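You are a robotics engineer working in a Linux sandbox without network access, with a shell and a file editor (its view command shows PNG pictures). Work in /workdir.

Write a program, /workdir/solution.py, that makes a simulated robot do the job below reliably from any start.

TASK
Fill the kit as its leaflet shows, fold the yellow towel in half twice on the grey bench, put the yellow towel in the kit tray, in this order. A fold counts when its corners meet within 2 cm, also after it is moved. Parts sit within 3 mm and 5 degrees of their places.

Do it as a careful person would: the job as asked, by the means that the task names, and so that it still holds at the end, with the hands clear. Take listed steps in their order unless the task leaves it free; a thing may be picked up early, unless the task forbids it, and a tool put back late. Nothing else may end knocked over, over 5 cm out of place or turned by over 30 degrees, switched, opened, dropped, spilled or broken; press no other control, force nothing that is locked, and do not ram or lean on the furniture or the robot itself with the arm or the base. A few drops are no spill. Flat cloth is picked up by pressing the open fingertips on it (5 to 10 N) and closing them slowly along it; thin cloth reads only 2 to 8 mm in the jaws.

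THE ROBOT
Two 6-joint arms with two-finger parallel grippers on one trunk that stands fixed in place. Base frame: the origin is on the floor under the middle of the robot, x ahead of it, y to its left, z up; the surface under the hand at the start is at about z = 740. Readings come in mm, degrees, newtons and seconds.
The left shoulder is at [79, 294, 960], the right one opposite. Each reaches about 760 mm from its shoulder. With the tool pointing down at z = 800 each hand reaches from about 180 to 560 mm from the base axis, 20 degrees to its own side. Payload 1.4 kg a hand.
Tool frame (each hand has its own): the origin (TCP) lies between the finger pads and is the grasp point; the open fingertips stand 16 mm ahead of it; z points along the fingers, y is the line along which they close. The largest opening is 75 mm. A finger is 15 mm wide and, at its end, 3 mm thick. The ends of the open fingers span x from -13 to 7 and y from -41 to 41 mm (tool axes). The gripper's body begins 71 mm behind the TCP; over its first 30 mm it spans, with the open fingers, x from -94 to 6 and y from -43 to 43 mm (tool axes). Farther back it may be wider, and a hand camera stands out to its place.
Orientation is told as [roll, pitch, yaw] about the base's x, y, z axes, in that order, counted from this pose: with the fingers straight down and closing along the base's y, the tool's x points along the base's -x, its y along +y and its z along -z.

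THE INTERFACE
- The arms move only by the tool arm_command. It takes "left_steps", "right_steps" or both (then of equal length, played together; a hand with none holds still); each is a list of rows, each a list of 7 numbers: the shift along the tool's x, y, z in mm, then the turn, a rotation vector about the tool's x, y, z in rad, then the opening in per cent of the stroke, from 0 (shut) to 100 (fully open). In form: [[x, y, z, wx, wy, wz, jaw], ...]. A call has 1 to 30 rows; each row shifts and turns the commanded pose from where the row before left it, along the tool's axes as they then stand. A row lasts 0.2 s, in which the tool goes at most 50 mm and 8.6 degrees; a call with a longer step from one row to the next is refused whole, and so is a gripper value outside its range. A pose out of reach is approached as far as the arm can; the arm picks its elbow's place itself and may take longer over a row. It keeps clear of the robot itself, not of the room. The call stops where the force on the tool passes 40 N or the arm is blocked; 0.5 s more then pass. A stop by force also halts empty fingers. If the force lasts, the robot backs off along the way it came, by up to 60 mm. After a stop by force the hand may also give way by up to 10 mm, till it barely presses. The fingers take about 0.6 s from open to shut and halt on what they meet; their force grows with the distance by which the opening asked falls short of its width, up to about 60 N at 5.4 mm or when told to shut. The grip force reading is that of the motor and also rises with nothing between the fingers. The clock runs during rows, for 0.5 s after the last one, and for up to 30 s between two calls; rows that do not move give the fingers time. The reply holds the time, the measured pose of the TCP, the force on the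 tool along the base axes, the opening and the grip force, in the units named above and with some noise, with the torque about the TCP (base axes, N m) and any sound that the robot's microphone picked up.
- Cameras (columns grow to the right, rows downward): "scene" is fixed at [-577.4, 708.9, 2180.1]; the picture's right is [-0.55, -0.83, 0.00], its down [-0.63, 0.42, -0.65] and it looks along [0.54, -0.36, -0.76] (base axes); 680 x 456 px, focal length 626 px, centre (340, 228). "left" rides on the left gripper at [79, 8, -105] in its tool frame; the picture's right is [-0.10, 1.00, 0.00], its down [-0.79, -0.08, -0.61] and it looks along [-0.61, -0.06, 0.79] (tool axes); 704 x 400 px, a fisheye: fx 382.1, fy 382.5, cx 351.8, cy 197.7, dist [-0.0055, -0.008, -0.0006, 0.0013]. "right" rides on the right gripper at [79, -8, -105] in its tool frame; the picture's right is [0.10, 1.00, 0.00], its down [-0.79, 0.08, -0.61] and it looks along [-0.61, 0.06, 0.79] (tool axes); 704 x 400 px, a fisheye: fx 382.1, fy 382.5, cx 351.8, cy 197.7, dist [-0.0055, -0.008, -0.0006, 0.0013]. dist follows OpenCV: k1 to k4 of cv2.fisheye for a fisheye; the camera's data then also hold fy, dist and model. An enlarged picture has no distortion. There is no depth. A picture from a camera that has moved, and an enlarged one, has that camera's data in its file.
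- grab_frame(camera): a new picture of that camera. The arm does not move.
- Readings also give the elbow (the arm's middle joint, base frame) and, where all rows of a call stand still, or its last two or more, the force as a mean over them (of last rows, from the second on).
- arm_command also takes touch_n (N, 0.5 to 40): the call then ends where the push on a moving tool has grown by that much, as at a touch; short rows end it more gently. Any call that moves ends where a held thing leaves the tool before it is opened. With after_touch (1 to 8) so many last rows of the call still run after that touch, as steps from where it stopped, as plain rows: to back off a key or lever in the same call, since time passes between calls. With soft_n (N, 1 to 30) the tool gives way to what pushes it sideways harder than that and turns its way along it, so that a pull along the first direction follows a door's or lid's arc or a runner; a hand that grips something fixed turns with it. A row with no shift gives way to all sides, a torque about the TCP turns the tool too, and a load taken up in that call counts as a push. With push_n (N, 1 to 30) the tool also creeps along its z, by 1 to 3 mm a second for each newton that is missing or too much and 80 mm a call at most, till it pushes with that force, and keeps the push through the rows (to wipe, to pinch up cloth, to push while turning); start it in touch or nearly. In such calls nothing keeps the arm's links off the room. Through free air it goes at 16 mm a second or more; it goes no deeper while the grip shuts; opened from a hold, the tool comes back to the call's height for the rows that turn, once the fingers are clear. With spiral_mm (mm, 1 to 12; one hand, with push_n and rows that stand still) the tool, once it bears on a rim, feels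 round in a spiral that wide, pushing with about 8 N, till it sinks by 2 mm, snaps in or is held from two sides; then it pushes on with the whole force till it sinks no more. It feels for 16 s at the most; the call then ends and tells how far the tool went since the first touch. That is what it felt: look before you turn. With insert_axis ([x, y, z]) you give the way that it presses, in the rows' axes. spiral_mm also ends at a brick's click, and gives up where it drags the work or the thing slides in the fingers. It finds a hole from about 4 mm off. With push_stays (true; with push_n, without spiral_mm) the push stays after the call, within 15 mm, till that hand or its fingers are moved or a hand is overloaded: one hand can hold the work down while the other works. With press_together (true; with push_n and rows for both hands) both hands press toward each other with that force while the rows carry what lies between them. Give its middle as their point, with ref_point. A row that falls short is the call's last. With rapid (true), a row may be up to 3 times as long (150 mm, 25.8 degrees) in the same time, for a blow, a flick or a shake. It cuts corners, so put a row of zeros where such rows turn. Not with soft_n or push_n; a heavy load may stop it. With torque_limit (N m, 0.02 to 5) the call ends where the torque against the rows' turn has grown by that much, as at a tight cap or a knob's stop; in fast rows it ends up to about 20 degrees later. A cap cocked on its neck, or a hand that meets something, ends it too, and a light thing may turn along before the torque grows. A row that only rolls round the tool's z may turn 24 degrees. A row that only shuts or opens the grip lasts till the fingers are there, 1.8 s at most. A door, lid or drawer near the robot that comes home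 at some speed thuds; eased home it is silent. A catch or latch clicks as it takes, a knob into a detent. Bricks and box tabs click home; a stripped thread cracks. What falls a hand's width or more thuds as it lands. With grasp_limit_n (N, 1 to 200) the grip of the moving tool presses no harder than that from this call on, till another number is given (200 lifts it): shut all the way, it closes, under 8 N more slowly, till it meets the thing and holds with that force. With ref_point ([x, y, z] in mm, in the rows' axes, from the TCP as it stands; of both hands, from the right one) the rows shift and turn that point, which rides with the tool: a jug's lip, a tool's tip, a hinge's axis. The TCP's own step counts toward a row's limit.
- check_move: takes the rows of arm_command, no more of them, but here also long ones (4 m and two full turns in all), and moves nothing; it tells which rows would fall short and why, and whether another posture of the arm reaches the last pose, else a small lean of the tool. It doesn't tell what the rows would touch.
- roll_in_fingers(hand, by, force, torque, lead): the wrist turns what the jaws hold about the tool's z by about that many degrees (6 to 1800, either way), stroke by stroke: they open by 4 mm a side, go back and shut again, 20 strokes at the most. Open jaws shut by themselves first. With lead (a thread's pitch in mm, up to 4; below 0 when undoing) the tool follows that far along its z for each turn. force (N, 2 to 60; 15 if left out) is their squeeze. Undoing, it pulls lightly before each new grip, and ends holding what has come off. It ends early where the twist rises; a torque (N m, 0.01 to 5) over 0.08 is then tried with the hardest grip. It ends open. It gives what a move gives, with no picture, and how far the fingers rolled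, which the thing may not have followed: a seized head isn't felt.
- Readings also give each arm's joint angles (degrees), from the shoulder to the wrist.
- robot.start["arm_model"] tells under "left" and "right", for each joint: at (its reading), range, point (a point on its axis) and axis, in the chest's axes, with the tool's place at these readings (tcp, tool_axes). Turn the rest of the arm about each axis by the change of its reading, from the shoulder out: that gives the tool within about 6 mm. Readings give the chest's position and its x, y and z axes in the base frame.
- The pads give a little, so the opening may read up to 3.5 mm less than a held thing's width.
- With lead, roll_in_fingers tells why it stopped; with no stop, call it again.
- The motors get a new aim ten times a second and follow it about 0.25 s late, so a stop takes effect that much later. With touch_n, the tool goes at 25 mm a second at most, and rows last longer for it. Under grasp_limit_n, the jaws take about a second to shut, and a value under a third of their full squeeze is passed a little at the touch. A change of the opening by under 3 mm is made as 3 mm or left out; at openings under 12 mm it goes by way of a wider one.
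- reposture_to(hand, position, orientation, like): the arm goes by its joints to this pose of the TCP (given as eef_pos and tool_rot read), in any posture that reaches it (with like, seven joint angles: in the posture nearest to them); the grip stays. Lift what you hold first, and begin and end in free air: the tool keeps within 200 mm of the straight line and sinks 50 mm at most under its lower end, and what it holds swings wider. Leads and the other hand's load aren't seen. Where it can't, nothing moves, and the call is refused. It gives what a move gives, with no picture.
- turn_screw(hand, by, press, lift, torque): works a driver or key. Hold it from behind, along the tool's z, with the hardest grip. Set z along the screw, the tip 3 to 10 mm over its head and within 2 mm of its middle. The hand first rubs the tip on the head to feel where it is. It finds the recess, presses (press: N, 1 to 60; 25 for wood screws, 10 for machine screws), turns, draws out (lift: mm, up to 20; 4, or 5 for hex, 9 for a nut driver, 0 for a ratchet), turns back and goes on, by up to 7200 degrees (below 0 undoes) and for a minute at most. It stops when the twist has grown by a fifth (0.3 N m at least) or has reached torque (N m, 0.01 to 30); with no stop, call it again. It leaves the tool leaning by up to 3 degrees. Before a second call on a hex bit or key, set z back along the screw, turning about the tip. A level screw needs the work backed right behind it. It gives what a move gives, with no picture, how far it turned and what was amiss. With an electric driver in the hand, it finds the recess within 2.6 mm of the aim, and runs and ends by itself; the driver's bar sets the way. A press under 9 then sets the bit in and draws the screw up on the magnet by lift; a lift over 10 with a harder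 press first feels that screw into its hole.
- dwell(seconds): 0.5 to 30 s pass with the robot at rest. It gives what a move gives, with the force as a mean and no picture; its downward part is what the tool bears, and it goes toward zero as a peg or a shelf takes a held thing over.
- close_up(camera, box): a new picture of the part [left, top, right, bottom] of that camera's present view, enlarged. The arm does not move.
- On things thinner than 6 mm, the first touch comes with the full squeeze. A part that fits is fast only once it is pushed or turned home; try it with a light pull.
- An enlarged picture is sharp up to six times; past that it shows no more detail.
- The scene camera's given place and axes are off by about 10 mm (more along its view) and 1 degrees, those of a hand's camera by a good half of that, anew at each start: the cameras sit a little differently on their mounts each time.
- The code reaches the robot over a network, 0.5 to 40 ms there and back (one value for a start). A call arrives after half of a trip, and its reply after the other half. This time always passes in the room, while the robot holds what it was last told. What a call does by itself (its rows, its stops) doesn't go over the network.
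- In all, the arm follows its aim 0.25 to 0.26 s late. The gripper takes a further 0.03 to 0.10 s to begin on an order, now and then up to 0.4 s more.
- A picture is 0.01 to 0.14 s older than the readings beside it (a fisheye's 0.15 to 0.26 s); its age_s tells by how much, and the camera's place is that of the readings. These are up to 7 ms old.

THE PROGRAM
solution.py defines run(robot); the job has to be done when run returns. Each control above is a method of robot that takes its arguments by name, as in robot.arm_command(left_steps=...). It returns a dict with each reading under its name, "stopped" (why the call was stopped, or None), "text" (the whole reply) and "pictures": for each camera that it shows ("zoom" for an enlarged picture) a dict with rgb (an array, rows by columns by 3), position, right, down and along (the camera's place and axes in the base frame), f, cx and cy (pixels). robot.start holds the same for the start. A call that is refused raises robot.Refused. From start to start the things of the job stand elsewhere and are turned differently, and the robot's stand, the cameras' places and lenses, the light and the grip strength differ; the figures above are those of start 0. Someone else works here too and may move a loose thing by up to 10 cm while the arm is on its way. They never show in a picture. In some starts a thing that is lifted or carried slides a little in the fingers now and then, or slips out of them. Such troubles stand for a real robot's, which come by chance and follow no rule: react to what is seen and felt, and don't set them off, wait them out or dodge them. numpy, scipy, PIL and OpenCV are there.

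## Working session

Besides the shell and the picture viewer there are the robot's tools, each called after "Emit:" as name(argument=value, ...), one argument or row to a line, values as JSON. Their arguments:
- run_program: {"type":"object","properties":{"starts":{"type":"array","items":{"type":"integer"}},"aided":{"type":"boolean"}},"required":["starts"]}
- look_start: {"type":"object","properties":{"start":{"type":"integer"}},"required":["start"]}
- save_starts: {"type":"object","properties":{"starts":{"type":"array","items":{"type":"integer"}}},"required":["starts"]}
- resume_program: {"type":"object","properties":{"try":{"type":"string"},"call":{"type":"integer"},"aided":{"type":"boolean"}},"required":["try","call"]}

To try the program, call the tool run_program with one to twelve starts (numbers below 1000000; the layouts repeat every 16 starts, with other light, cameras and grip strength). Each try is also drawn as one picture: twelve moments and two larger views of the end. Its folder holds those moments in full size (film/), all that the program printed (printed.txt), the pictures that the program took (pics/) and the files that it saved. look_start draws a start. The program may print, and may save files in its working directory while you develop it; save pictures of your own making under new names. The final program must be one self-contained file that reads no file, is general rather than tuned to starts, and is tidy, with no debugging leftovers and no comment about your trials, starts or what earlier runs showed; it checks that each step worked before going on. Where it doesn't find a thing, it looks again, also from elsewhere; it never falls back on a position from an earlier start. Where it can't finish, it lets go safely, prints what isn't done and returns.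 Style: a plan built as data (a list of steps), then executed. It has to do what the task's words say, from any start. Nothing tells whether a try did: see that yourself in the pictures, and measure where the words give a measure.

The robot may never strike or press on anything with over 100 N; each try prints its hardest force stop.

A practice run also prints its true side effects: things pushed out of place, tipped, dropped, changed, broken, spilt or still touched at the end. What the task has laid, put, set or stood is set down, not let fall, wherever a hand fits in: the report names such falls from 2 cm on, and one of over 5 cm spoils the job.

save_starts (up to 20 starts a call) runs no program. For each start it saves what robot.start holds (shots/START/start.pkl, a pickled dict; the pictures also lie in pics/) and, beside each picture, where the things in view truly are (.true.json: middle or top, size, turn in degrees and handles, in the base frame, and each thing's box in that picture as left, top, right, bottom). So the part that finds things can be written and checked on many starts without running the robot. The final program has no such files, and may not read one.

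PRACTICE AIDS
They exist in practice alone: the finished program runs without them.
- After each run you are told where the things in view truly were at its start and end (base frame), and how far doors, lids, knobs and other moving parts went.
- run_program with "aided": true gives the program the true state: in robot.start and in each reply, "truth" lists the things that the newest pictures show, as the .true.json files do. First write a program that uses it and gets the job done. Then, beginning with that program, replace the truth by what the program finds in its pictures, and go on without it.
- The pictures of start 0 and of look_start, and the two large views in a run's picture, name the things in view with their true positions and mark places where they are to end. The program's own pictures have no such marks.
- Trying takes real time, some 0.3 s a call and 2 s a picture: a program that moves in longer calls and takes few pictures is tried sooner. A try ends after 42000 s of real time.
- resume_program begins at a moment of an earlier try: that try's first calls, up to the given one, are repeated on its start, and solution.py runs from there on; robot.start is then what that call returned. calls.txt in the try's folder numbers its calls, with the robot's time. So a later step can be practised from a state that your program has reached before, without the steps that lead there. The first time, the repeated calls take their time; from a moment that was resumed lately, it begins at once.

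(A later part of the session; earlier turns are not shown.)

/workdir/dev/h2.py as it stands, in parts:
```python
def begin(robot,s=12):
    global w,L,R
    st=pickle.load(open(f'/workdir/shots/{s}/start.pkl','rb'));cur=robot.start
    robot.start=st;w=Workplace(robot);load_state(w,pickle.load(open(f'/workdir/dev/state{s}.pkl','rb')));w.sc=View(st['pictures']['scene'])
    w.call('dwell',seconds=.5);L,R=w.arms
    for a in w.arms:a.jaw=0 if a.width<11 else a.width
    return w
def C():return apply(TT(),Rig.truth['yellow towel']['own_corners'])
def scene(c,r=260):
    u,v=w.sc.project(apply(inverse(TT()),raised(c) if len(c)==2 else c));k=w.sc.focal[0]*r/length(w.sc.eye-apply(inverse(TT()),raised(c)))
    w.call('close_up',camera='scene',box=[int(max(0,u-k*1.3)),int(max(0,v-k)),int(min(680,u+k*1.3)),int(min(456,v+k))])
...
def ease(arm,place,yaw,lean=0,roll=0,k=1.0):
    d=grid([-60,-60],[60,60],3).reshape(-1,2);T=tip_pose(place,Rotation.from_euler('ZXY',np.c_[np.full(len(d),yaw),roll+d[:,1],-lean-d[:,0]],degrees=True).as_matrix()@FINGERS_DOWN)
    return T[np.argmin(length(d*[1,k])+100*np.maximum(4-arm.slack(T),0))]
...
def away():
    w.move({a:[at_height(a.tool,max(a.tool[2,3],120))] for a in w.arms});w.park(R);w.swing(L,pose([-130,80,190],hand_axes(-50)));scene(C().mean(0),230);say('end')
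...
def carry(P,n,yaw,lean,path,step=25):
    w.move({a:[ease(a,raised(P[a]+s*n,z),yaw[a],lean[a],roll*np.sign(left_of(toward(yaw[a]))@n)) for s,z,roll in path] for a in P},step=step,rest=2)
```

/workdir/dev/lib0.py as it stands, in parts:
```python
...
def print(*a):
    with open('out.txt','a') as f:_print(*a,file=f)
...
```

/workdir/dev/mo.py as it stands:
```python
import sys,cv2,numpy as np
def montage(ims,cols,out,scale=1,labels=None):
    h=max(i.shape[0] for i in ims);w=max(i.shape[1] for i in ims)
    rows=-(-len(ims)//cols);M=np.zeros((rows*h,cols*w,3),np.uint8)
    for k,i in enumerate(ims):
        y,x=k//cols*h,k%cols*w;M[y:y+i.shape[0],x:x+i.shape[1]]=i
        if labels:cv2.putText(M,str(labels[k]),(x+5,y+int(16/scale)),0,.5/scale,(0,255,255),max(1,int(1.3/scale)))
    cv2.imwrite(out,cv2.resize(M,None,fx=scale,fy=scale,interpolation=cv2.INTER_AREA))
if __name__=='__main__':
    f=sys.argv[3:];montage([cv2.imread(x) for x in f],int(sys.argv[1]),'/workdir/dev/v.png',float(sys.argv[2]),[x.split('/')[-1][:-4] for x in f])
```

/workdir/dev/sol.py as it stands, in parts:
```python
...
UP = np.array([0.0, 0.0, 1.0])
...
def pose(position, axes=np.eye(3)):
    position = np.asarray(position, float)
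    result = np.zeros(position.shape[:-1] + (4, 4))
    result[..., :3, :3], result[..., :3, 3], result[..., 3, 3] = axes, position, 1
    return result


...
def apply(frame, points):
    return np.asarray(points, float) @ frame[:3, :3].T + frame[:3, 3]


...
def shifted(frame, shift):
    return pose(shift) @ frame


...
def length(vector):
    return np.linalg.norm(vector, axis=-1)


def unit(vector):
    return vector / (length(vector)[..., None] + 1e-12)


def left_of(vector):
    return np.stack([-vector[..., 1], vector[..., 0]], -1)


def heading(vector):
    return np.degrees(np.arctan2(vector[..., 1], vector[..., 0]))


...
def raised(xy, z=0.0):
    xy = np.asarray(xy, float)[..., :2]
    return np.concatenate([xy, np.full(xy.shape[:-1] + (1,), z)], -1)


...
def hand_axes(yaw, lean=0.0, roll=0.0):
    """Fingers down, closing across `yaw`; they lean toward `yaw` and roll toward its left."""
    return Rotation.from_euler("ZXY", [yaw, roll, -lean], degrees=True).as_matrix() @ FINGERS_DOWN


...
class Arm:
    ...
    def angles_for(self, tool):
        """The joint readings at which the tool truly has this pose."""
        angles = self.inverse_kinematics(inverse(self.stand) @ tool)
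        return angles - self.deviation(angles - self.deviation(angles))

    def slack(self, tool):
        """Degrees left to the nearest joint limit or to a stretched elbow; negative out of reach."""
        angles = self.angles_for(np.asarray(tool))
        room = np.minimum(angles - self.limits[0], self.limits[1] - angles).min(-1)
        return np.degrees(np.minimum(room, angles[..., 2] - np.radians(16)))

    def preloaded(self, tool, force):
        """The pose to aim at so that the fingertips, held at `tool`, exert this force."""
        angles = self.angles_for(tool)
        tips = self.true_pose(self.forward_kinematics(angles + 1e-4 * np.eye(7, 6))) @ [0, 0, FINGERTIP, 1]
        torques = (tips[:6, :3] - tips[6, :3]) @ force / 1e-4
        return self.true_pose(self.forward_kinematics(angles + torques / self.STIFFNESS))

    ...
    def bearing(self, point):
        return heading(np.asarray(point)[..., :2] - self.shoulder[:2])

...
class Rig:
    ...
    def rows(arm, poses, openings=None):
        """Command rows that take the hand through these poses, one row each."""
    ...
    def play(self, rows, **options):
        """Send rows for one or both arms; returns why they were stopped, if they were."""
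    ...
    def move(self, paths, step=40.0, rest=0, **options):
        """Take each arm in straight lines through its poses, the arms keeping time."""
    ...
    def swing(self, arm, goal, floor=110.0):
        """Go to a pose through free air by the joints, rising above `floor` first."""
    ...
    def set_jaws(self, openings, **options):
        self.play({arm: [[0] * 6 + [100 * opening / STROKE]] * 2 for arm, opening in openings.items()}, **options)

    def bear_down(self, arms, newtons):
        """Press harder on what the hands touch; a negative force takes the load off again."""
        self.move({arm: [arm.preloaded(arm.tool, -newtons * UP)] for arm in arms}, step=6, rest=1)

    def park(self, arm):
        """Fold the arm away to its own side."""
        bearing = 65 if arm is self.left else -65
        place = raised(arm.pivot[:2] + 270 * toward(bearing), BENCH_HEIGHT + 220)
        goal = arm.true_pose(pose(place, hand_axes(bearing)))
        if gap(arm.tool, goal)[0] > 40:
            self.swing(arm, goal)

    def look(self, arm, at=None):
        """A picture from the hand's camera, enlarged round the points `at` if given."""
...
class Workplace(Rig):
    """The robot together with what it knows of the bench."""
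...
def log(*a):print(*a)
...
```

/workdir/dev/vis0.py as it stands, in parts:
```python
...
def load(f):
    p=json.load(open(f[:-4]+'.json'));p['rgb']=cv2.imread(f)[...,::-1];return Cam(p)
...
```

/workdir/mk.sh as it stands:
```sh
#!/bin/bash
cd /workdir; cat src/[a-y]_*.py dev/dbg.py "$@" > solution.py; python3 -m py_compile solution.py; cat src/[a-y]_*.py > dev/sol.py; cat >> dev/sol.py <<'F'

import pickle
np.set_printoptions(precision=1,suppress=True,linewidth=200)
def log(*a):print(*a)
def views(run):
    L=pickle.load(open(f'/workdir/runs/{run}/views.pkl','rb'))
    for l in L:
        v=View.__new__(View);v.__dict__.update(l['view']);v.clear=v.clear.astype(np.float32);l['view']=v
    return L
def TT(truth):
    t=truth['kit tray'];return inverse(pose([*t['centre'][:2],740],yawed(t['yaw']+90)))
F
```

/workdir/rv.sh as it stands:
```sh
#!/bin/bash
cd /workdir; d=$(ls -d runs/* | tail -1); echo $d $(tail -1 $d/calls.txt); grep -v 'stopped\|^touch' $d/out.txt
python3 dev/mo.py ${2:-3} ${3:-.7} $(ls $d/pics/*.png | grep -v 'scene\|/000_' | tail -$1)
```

View /workdir/dev/v.png

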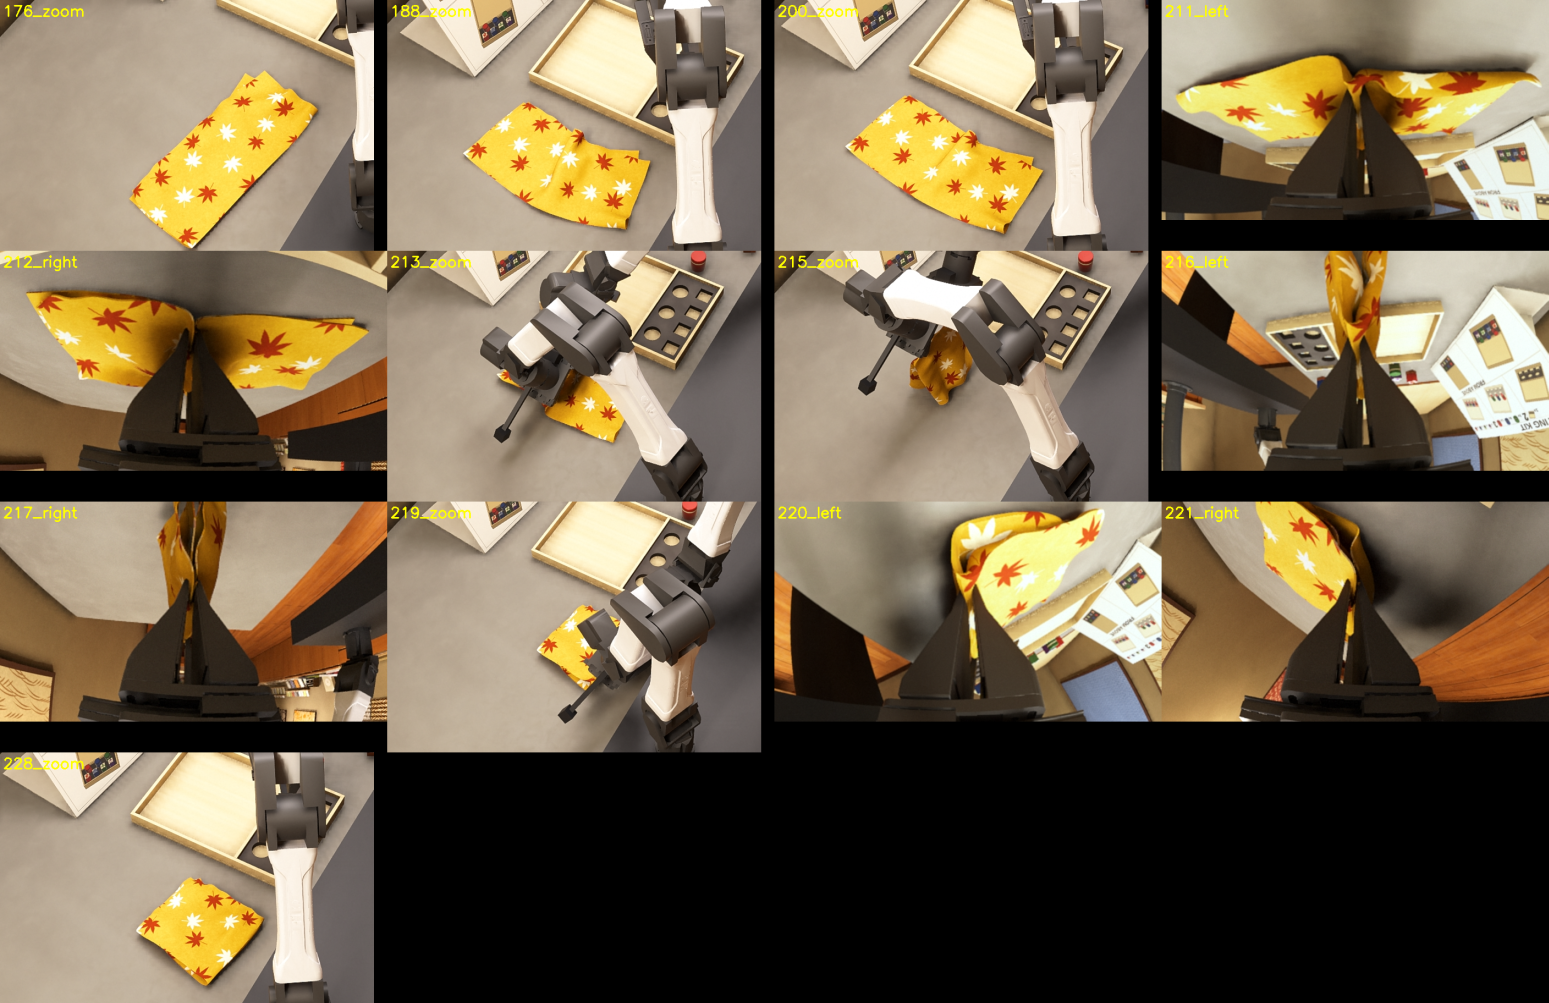

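```bash
cd /workdir; cat > dev/e6.py <<'E'
@guarded
def run(robot):
    begin(robot);scene([60,380]);first=True
    for end,lim in((4,200),(0,4),(3,200),(0,200)):
      for off in(-8,0,8):
        c=C()[:,:2];a0=(c[0]+c[1])/2;a1=(c[2]+c[3])/2+[6,0];t=unit(a1-a0);n=-left_of(t)
        P={R:a0+32*t+off*n,L:a1-32*t+off*n};G={a:ease(a,raised(P[a]),heading(t),k=9) for a in P}
        if first:
            w.set_jaws({a:50 for a in G})
            for a,T in G.items():w.swing(a,shifted(T,[0,0,30]))
        first=False
        w.move({a:[shifted(T,[0,0,10])] for a,T in G.items()},step=10);w.move({a:[shifted(T,[0,0,1])] for a,T in G.items()},step=5);w.bear_down(G,7);c0=C()
        d=lambda:((C()-c0)[:,:2]@n*[-1,1,1,-1]).round()
        o=[]
        for a_,b_ in((50,30),(30,12),(12,end)):
            w.play({a:[[0]*6+[x/.75] for x in np.linspace(a_,b_,3 if a_==12 else 4)[1:]] for a in G},grasp_limit_n=lim);o+=[d()]
        o+=[R.width,L.width,w.last['right_grip_force']];w.bear_down(G,-7);w.move({a:[shifted(a.tool,[0,0,8])] for a in G});o+=[d()]
        if off==0:w.look(R,apply(R.tool,[[0,-35,-20],[20,35,40]]))
        log(end,lim,off,length(c0[0]-c0[1]).round(),*o)
        w.move({a:[shifted(a.tool,[0,0,-11])] for a in G});w.bear_down(G,6);w.play({a:[[0]*6+[x] for x in np.linspace(15,100,6)] for a in G},grasp_limit_n=200);w.move({a:[shifted(a.tool,[0,0,45])] for a in G});w.set_jaws({a:50 for a in G})
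    away()
E
./mk.sh dev/h2.py dev/e6.py
```

```text
(no output)
```

Emit:
resume_program(
  try="runs/017_start12",
  call=119,
  aided=true,
)

```text
start 12: the program ran to its end; ended at 531 s after 169 calls; force stops 0; side effects: none; picture: runs/028_start12/film.png
truly, at the start (base frame, mm): red plum stamp middle [544.0, -384.0, 760.0], turned -145.0 degrees; blue wave stamp middle [236.0, -366.0, 760.0], turned -152.0 degrees; green pine stamp middle [437.0, -390.0, 760.0], turned 10.0 degrees; purple iris stamp middle [486.0, -334.0, 760.0], turned -20.0 degrees; red ink jar middle [313.0, -261.0, 760.0], turned 162.0 degrees; blue ink jar middle [334.0, -370.0, 760.0], turned -70.0 degrees; green ink jar middle [480.0, -277.0, 760.0], turned 2.0 degrees; yellow towel middle [368.0, 324.0, 759.0], its own corners [[394.0, 341.0, 741.0], [380.0, 239.0, 746.0], [397.0, 271.0, 793.0], [275.0, 432.0, 741.0]], 26% lying open; grey bench top [535.0, 80.0, 740.0], turned 90.0 degrees; kit tray top [449.0, -105.0, 745.0], turned 90.0 degrees; kit tray middle [395.0, -105.0, 753.0], turned -90.0 degrees
truly, at the end (base frame, mm): red plum stamp middle [544.0, -384.0, 760.0], turned -145.0 degrees; blue wave stamp middle [236.0, -366.0, 760.0], turned -152.0 degrees; green pine stamp middle [437.0, -390.0, 760.0], turned 10.0 degrees; purple iris stamp middle [486.0, -334.0, 760.0], turned -20.0 degrees; red ink jar middle [313.0, -261.0, 760.0], turned 162.0 degrees; blue ink jar middle [334.0, -370.0, 760.0], turned -70.0 degrees; green ink jar middle [480.0, -277.0, 760.0], turned 2.0 degrees; yellow towel middle [425.0, 271.0, 744.0], its own corners [[587.0, 115.0, 742.0], [278.0, 111.0, 741.0], [299.0, 434.0, 742.0], [546.0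, 434.0, 750.0]], 89% lying open; grey bench top [535.0, 80.0, 740.0], turned 90.0 degrees; kit tray top [449.0, -105.0, 745.0], turned 90.0 degrees; kit tray middle [395.0, -105.0, 753.0], turned -90.0 degrees
```

```bash
cd /workdir; ./rv.sh 5 3 .7
```

```text
runs/028_start12 288 531.4 s close_up
[13 32s] 4 200 -8 310.0 [11.  5. 10.  3.] [18. 12. 17.  0.] [27. 16.  3.  4.] 4.2 0.0 0.0 [30. 38. -0.  4.]
[27 75s] 4 200 0 310.0 [11.  8.  8. 12.] [20. 18. 18. 21.] [21. 22. 21. 19.] 4.4 4.4 0.1 [22. 33. 28. 17.]
[40 130s] 4 200 8 300.0 [ 9.  9. 10.  9.] [14. 19. 23. 15.] [ 8. 20. 34. 48.] 4.1 3.4 0.0 [ 7. 20. 34. 47.]
[53 180s] 0 4 -8 312.0 [ 8. 11. -3.  6.] [17. 22. -9. 17.] [21. 21. -9. 19.] 2.0 7.8 29.4 [22. 19.  6. 11.]
[67 234s] 0 4 0 313.0 [12.  7. -1.  3.] [21. 16. -3. 13.] [21. 23. -5. 14.] 2.0 2.6 28.9 [21. 24. -5. 14.]
[80 333s] 0 4 8 310.0 [11.  4. -1.  8.] [21. 16. -5. 13.] [25. 16. -5. 13.] 5.3 4.9 0.0 [33. 37. -3.  9.]
[93 375s] 3 200 -8 295.0 [11.  1.  7. 11.] [18. 11. 14. 19.] [32. 10. 12. 18.] 3.1 3.4 1.4 [34. 22. 19. 16.]
[107 413s] 3 200 0 270.0 [-2.  5. -2. 12.] [-6. 14.  1. 21.] [-6. 19.  1. 21.] 3.4 12.9 1.2 [-3. 34.  6. 19.]
[120 451s] 3 200 8 264.0 [-2.  8.  1. 12.] [-3. 21. -2. 15.] [-4. 26. -5. 10.] 2.9 3.1 1.9 [-4. 55. -6.  9.]
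[133 511s] 0 200 -8 235.0 [-0. 13. -3. 10.] [-5. 23. -7. 20.] [ -7.  22. -14.  23.] 2.7 2.0 51.8 [ -7.  43. -15.  23.]
[147 580s] 0 200 0 263.0 [-3.  9.  0. 13.] [-6. 19.  0. 23.] [-6. 22. -1. 22.] 2.0 2.0 51.8 [-6. 26. -1. 22.]
[160 622s] 0 200 8 277.0 [-5.  6.  0. 12.] [-7. 17. -7. 23.] [-7. 17. -7. 28.] 2.0 2.0 52.0 [-7. 17. -7. 29.]
[169 646s] end [-129.7   83.3  170.4] 49.8 [-209.8 -429.1  210.3] 50.0 [[192, 220, 2], [-117, 216, 1], [-96, 539, 2], [151, 539, 10]] 0.89
```

View /workdir/dev/v.png

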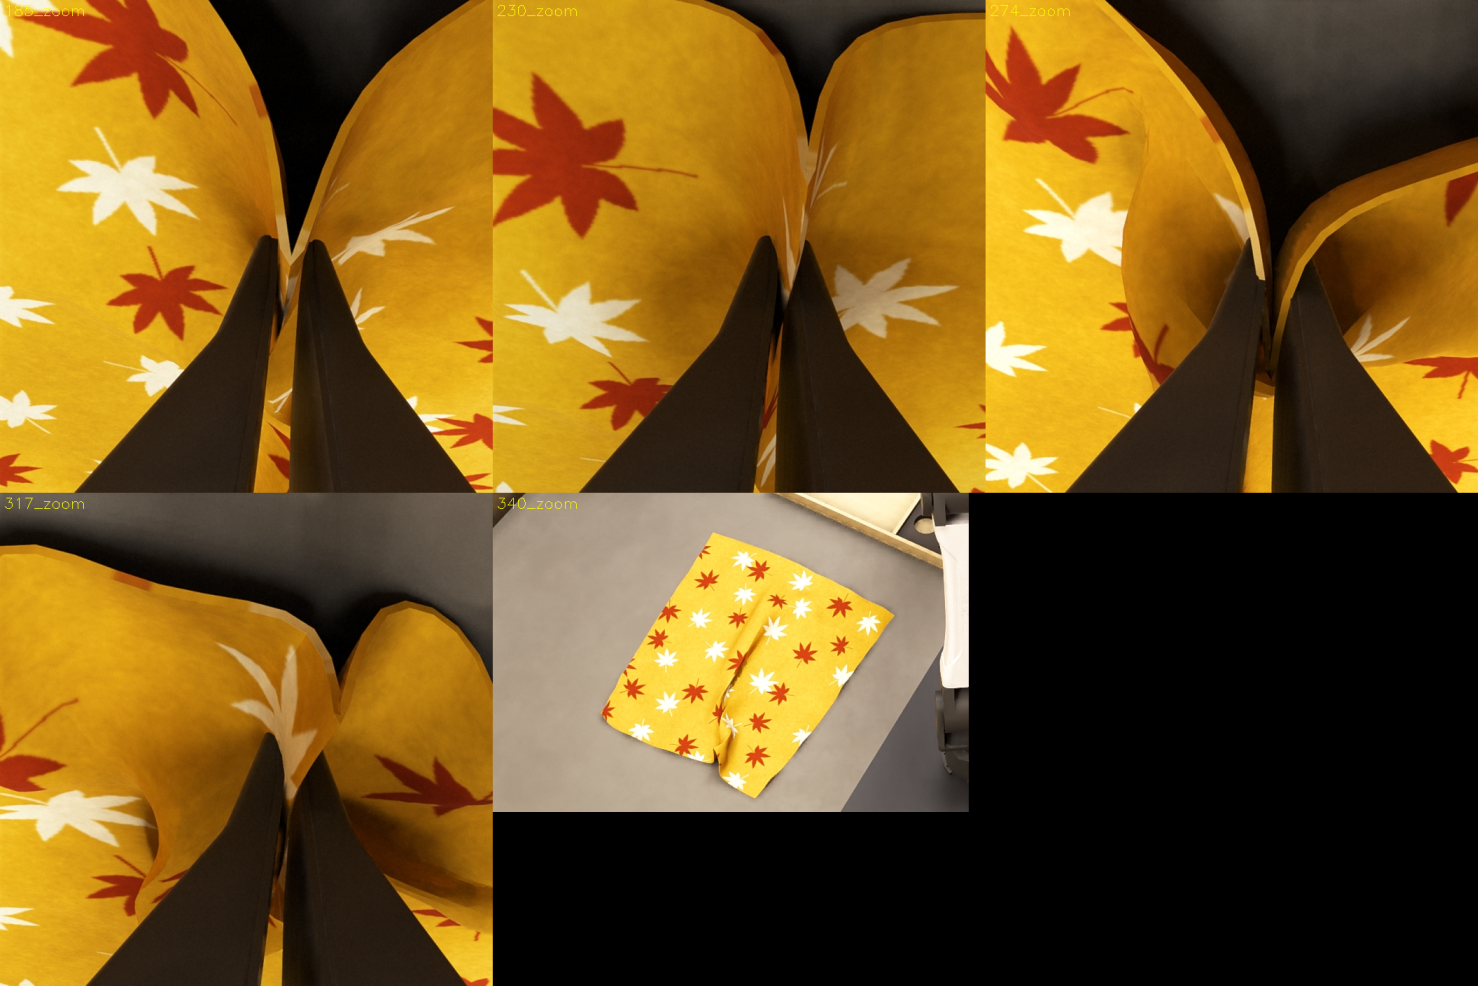

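```bash
cd /workdir; cat >> dev/h2.py <<'E'
def pinch2(G,opening=70,mid=22,push=7,lift=5,lim=200):
    w.set_jaws({a:opening for a in G})
    for a,T in G.items():w.swing(a,shifted(T,[0,0,30]))
    w.move({a:[shifted(T,[0,0,10])] for a,T in G.items()},step=10);w.move({a:[shifted(T,[0,0,1])] for a,T in G.items()},step=5);w.bear_down(G,push)
    w.play({a:[[0]*6+[x/.75] for x in np.linspace(opening,mid,7)[1:]] for a in G});say('ridge')
    w.move({a:[shifted(a.preloaded(a.tool,(push+3)*UP),lift*UP)] for a in G},step=6)
    w.play({a:[[0]*6+[x/.75] for x in (mid-7,8,0,0)] for a in G},grasp_limit_n=lim);say('shut')
def param():
    L_=open('/workdir/dev/par.txt').read().split('\n');open('/workdir/dev/par.txt','w').write('\n'.join(L_[1:]));log(L_[0]);return eval(L_[0])
def say(t):log(t,*[(a.width,round(apply(a.tool,[0,0,16])[2])) for a in (R,L)],C().round().astype(int).tolist())
E
cat > dev/e6.py <<'E'
@guarded
def run(robot):
    begin(robot);o1,o2,op,mid=param();scene([60,380]);c=C()[:,:2];a0=(c[0]+c[1])/2;a1=(c[2]+c[3])/2+[4,0];t=unit(a1-a0);n=-left_of(t);yaw={a:heading(t) for a in w.arms}
    P={R:a0+32*t+o1*n,L:a1-32*t+o2*n}
    G={a:ease(a,raised(P[a]),yaw[a],k=9) for a in P};pinch2(G,op,mid);w.look(R,apply(R.tool,[[0,-45,-20],[20,45,40]]))
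    lean={a:np.degrees(np.arcsin(G[a][:2,2]@t)) for a in P};P[R]-=3*t;P[L]+=3*t
    go=lambda path,step:carry(P,n,yaw,lean,path,step)
    go([(0,40,0),(0,120,0),(0,160,0)],15);say('hang')
    go([(0,145,0),(-40,120,0),(-90,75,10),(-140,28,30),(-160,10,35)],12)
    w.set_jaws({a:20 for a in P})
    go([(-190,50,35),(-170,110,0)],10);scene([0,380]);say('end')
E
printf '0,0,70,22\n6,-6,70,22\n-6,6,70,22\n' > dev/par.txt
./mk.sh dev/h2.py dev/e6.py
cat > rn.sh <<'E'
#!/bin/bash
# last N runs, K pictures each
cd /workdir; F=; for d in $(ls -d runs/* | tail -$1); do echo $d; cut -c1-${W:-220} $d/out.txt | grep -v "${X:-zzz}"; F="$F $(ls $d/pics/*.png | grep -v 'scene\|/000_' | grep "${P:-.}" | sort -t/ -k4 -n | tail -$2)"; done
python3 dev/mo.py ${3:-4} ${4:-.55} $F
E
chmod +x rn.sh
```

```text
(no output)
```

Emit:
resume_program(
  try="runs/017_start12",
  call=119,
  aided=true,
)

```text
start 12: the program ran to its end; ended at 226 s after 17 calls; force stops 0; side effects: none; picture: runs/029_start12/film.png
truly, at the start (base frame, mm): red plum stamp middle [544.0, -384.0, 760.0], turned -145.0 degrees; blue wave stamp middle [236.0, -366.0, 760.0], turned -152.0 degrees; green pine stamp middle [437.0, -390.0, 760.0], turned 10.0 degrees; purple iris stamp middle [486.0, -334.0, 760.0], turned -20.0 degrees; red ink jar middle [313.0, -261.0, 760.0], turned 162.0 degrees; blue ink jar middle [334.0, -370.0, 760.0], turned -70.0 degrees; green ink jar middle [480.0, -277.0, 760.0], turned 2.0 degrees; yellow towel middle [368.0, 324.0, 759.0], its own corners [[394.0, 341.0, 741.0], [380.0, 239.0, 746.0], [397.0, 271.0, 793.0], [275.0, 432.0, 741.0]], 26% lying open; grey bench top [535.0, 80.0, 740.0], turned 90.0 degrees; kit tray top [449.0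, -105.0, 745.0], turned 90.0 degrees; kit tray middle [395.0, -105.0, 753.0], turned -90.0 degrees
truly, at the end (base frame, mm): red plum stamp middle [544.0, -384.0, 760.0], turned -145.0 degrees; blue wave stamp middle [236.0, -366.0, 760.0], turned -152.0 degrees; green pine stamp middle [437.0, -390.0, 760.0], turned 10.0 degrees; purple iris stamp middle [486.0, -334.0, 760.0], turned -20.0 degrees; red ink jar middle [313.0, -261.0, 760.0], turned 162.0 degrees; green ink jar middle [480.0, -277.0, 760.0], turned 2.0 degrees; yellow towel middle [414.0, 325.0, 748.0], its own corners [[567.0, 219.0, 745.0], [318.0, 213.0, 741.0], [466.0, 451.0, 741.0], [465.0, 438.0, 752.0]], 50% lying open; grey bench top [535.0, 80.0, 740.0], turned 90.0 degrees; kit tray top [449.0, -105.0, 745.0], turned 90.0 degrees; kit tray middle [395.0, -105.0, 753.0], turned -90.0 degrees
```

Emit:
resume_program(
  try="runs/017_start12",
  call=119,
  aided=true,
)

```text
start 12: the program ran to its end; ended at 235 s after 17 calls; force stops 0; side effects: none; picture: runs/030_start12/film.png
truly, at the start (base frame, mm): red plum stamp middle [544.0, -384.0, 760.0], turned -145.0 degrees; blue wave stamp middle [236.0, -366.0, 760.0], turned -152.0 degrees; green pine stamp middle [437.0, -390.0, 760.0], turned 10.0 degrees; purple iris stamp middle [486.0, -334.0, 760.0], turned -20.0 degrees; red ink jar middle [313.0, -261.0, 760.0], turned 162.0 degrees; blue ink jar middle [334.0, -370.0, 760.0], turned -70.0 degrees; green ink jar middle [480.0, -277.0, 760.0], turned 2.0 degrees; yellow towel middle [368.0, 324.0, 759.0], its own corners [[394.0, 341.0, 741.0], [380.0, 239.0, 746.0], [397.0, 271.0, 793.0], [275.0, 432.0, 741.0]], 26% lying open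; grey bench top [535.0, 80.0, 740.0], turned 90.0 degrees; kit tray top [449.0, -105.0, 745.0], turned 90.0 degrees; kit tray middle [395.0, -105.0, 753.0], turned -90.0 degrees
truly, at the end (base frame, mm): red plum stamp middle [544.0, -384.0, 760.0], turned -145.0 degrees; blue wave stamp middle [236.0, -366.0, 760.0], turned -152.0 degrees; green pine stamp middle [437.0, -390.0, 760.0], turned 10.0 degrees; purple iris stamp middle [486.0, -334.0, 760.0], turned -20.0 degrees; red ink jar middle [313.0, -261.0, 760.0], turned 162.0 degrees; green ink jar middle [480.0, -277.0, 760.0], turned 2.0 degrees; yellow towel middle [409.0, 329.0, 747.0], its own corners [[562.0, 200.0, 746.0], [312.0, 230.0, 741.0], [402.0, 464.0, 741.0], [440.0, 454.0, 741.0]], 56% lying open; grey bench top [535.0, 80.0, 740.0], turned 90.0 degrees; kit tray middle [395.0, -105.0, 753.0], turned -90.0 degrees
```

Emit:
resume_program(
  try="runs/017_start12",
  call=119,
  aided=true,
)

```text
start 12: the program ran to its end; ended at 231 s after 17 calls; force stops 0; side effects: none; picture: runs/031_start12/film.png
truly, at the start (base frame, mm): red plum stamp middle [544.0, -384.0, 760.0], turned -145.0 degrees; blue wave stamp middle [236.0, -366.0, 760.0], turned -152.0 degrees; green pine stamp middle [437.0, -390.0, 760.0], turned 10.0 degrees; purple iris stamp middle [486.0, -334.0, 760.0], turned -20.0 degrees; red ink jar middle [313.0, -261.0, 760.0], turned 162.0 degrees; blue ink jar middle [334.0, -370.0, 760.0], turned -70.0 degrees; green ink jar middle [480.0, -277.0, 760.0], turned 2.0 degrees; yellow towel middle [368.0, 324.0, 759.0], its own corners [[394.0, 341.0, 741.0], [380.0, 239.0, 746.0], [397.0, 271.0, 793.0], [275.0, 432.0, 741.0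]], 26% lying open; grey bench top [535.0, 80.0, 740.0], turned 90.0 degrees; kit tray top [449.0, -105.0, 745.0], turned 90.0 degrees; kit tray middle [395.0, -105.0, 753.0], turned -90.0 degrees
truly, at the end (base frame, mm): red plum stamp middle [544.0, -384.0, 760.0], turned -145.0 degrees; green pine stamp middle [437.0, -390.0, 760.0], turned 10.0 degrees; purple iris stamp middle [486.0, -334.0, 760.0], turned -20.0 degrees; red ink jar middle [313.0, -261.0, 760.0], turned 162.0 degrees; blue ink jar middle [334.0, -370.0, 760.0], turned -70.0 degrees; green ink jar middle [480.0, -277.0, 760.0], turned 2.0 degrees; yellow towel middle [372.0, 286.0, 743.0], its own corners [[419.0, 105.0, 746.0], [411.0, 114.0, 742.0], [455.0, 443.0, 741.0], [473.0, 425.0, 751.0]], 51% lying open; grey bench top [535.0, 80.0, 740.0], turned 90.0 degrees; kit tray top [449.0, -105.0, 745.0], turned 90.0 degrees; kit tray middle [395.0, -105.0, 753.0], turned -90.0 degrees
```

```bash
cd /workdir; ./rn.sh 3 2 6 .38
```

```text
runs/029_start12
[1 1s] 0,0,70,22
[9 17s] ridge (20.6, 2) (21.8, 1) [[176, 186, 6], [-86, 225, 1], [-36, 552, 4], [217, 506, 11]]
[11 26s] shut (0.0, 30) (1.9, 9) [[177, 187, 7], [-87, 226, 1], [-36, 552, 4], [218, 506, 11]]
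[13 32s] hang (0.0, 157) (1.9, 157) [[188, 271, 6], [-78, 318, 1], [108, 540, 18], [108, 521, 17]]
[17 50s] end (20.1, 113) (19.9, 109) [[172, 324, 5], [-77, 318, 1], [71, 556, 1], [70, 543, 12]]
runs/030_start12
[1 1s] 6,-6,70,22
[9 29s] ridge (20.2, 2) (20.1, 1) [[177, 187, 6], [-85, 225, 1], [-32, 552, 4], [215, 507, 11]]
[11 47s] shut (0.0, 24) (2.2, 8) [[179, 184, 7], [-90, 232, 1], [-20, 555, 4], [229, 499, 11]]
[13 54s] hang (0.0, 157) (2.2, 159) [[183, 264, 6], [-82, 335, 1], [75, 550, 48], [80, 537, 6]]
[17 70s] end (20.1, 113) (20.2, 109) [[167, 305, 6], [-83, 335, 1], [7, 569, 1], [45, 559, 1]]
runs/031_start12
[1 1s] -6,6,70,22
[9 45s] ridge (22.4, 2) (22.3, 0) [[176, 186, 6], [-86, 226, 1], [-34, 553, 4], [217, 507, 11]]
[10 52s] STOP stopped in row 6 (left hand): the held thing left the tool; the commanded pose is now the measured one
[11 56s] shut (2.2, 4) (2.9, 2) [[177, 186, 6], [-88, 229, 1], [-28, 555, 3], [222, 504, 11]]
[13 67s] hang (2.2, 159) (2.7, 154) [[36, 213, 16], [29, 216, 24], [75, 542, 32], [99, 523, 19]]
[17 86s] end (20.2, 25) (19.7, 33) [[24, 210, 6], [16, 219, 2], [60, 548, 1], [78, 530, 11]]
```

View /workdir/dev/v.png

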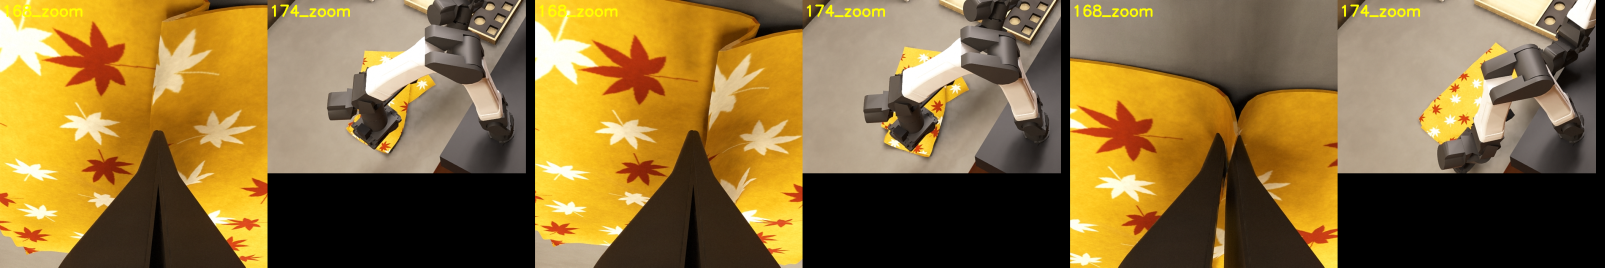

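```bash
cd /workdir; cat > dev/e7.py <<'E'
@guarded
def run(robot):
    w=Workplace(robot);rng=np.random.default_rng(1);out=[]
    for a,o in(w.arms[::-1],w.arms):
        w.park(o);sg=1 if a is w.right else -1;w.swing(a,pose([400,-100*sg,130],hand_axes(30*sg,10)));w.set_jaws({a:40});k=0
        while k<(110 if sg==1 else 50):
            y=sg*rng.uniform(-560,330);z=rng.choice([20,20,35,80,160,300]);A=hand_axes(a.bearing([250,y])+rng.uniform(-100,100),rng.uniform(-25,45),rng.uniform(-40,40)*(rng.random()<.7))
            T=np.array([pose([x,y,z],A) for x in np.arange(400,130,-10)]);T=T[a.slack(T)>3]
            if len(T)<12:continue
            r=robot.check_move(**{a.hand+'_steps':w.rows(a,T).tolist()});k+=1;out.append((a.hand,a.angles_for(T),r['text']))
    log({k:v for k,v in r.items() if k!='text'});pickle.dump(out,open('/workdir/dev/chk.pkl','wb'))
E
./mk.sh dev/e7.py
```

```text
(no output)
```

Emit:
run_program(
  starts=[1],
  aided=true,
)

```text
start 1: the program ran to its end; ended at 20 s after 166 calls; force stops 0; side effects: none; picture: runs/032_start1/film.png
truly, at the start (base frame, mm): red plum stamp middle [551.0, -199.0, 760.0], turned -67.0 degrees; blue wave stamp middle [334.0, -167.0, 760.0], turned 156.0 degrees; green pine stamp middle [480.0, -362.0, 760.0], turned -59.0 degrees; purple iris stamp middle [310.0, -283.0, 760.0], turned 82.0 degrees; red ink jar middle [302.0, -226.0, 760.0], turned -63.0 degrees; blue ink jar middle [540.0, -277.0, 760.0], turned -150.0 degrees; green ink jar middle [447.0, -282.0, 760.0], turned 86.0 degrees; yellow towel middle [399.0, 375.0, 759.0], its own corners [[425.0, 394.0, 741.0], [435.0, 286.0, 743.0], [425.0, 311.0, 793.0], [273.0, 464.0, 741.0]], 28% lying open; grey bench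 top [535.0, 180.0, 740.0], turned 90.0 degrees; kit tray top [449.0, -5.0, 745.0], turned 90.0 degrees; kit tray middle [395.0, -5.0, 753.0], turned -90.0 degrees
truly, at the end (base frame, mm): red plum stamp middle [551.0, -199.0, 760.0], turned -67.0 degrees; blue wave stamp middle [334.0, -167.0, 760.0], turned 156.0 degrees; green pine stamp middle [480.0, -362.0, 760.0], turned -59.0 degrees; purple iris stamp middle [310.0, -283.0, 760.0], turned 82.0 degrees; red ink jar middle [302.0, -226.0, 760.0], turned -63.0 degrees; blue ink jar middle [540.0, -277.0, 760.0], turned -150.0 degrees; green ink jar middle [447.0, -282.0, 760.0], turned 86.0 degrees; yellow towel middle [399.0, 375.0, 759.0], its own corners [[425.0, 394.0, 741.0], [435.0, 286.0, 743.0], [425.0, 311.0, 793.0], [273.0, 464.0, 741.0]], 28% lying open; grey bench top [535.0, 180.0, 740.0], turned 90.0 degrees; kit tray top [449.0, -5.0, 745.0], turned 90.0 degrees; kit tray middle [395.0, -5.0, 753.0], turned -90.0 degrees; kit leaflet middle [724.0, -20.0, 873.0], turned -85.0 degrees
```

```bash
cd /workdir; cat runs/032*/out.txt | cut -c1-600; cd dev; python3 - <<'E'
import pickle,re,collections
D=pickle.load(open('chk.pkl','rb'))
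c=collections.Counter(re.sub(r'[-\d.]+','N',d[2])[:130] for d in D)
for k,v in c.most_common(8):print(v,k)
print([d[2] for d in D if 'short' in d[2]][0][:700])
E
```

```text
[6 25s] {'stopped': None, 'left hand would fall short': "row 12, 13, 14, 15, 16, 17, 18, 19, 20, 21, 22, 23, 24, 25, 26, 27 (row 12: the arm would meet the robot's body; short by 13.0 mm and 0.0 degrees; no clear posture reaches the last pose from here)", 'truth': [{'name': 'red plum stamp', 'centre': [551.0, -199.0, 760.0], 'size': [28.0, 28.0, 40.0], 'yaw': -67.0, 'tilt': 0, 'foot_top_z': [740.0, 780.0]}, {'name': 'blue wave stamp', 'centre': [334.0, -167.0, 760.0], 'size': [28.0, 28.0, 40.0], 'yaw': 156.0, 'tilt': 0, 'foot_top_z': [740.0, 780.0]}, {'name': 'green pine stamp', 'centre': [480
42 every row is in reach
15 right hand would fall short: row N, N, N, N, N, N (row N: the arm would meet the robot's body; short by N mm and N degrees; no cle
8 right hand would fall short: row N, N, N, N, N (row N: the arm would meet the robot's body; short by N mm and N degrees; no clear 
6 right hand would fall short: row N, N, N, N, N, N, N (row N: the arm would meet the robot's body; short by N mm and N degrees; no 
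6 right hand would fall short: row N, N, N (row N: the arm would meet the robot's body; short by N mm and N degrees; no clear postur
6 left hand would fall short: row N, N, N (row N: the arm would meet the robot's body; short by N mm and N degrees; no clear posture
5 right hand would fall short: row N, N, N, N (row N: the arm would meet the robot's body; short by N mm and N degrees; no clear pos
5 right hand would fall short: row N, N, N, N, N, N, N, N, N (row N: the arm would meet the robot's body; short by N mm and N degree
right hand would fall short: row 22, 23, 24, 25 (row 22: the arm would meet the robot's body; short by 9.0 mm and 0.0 degrees; no clear posture reaches the last pose from here)
```

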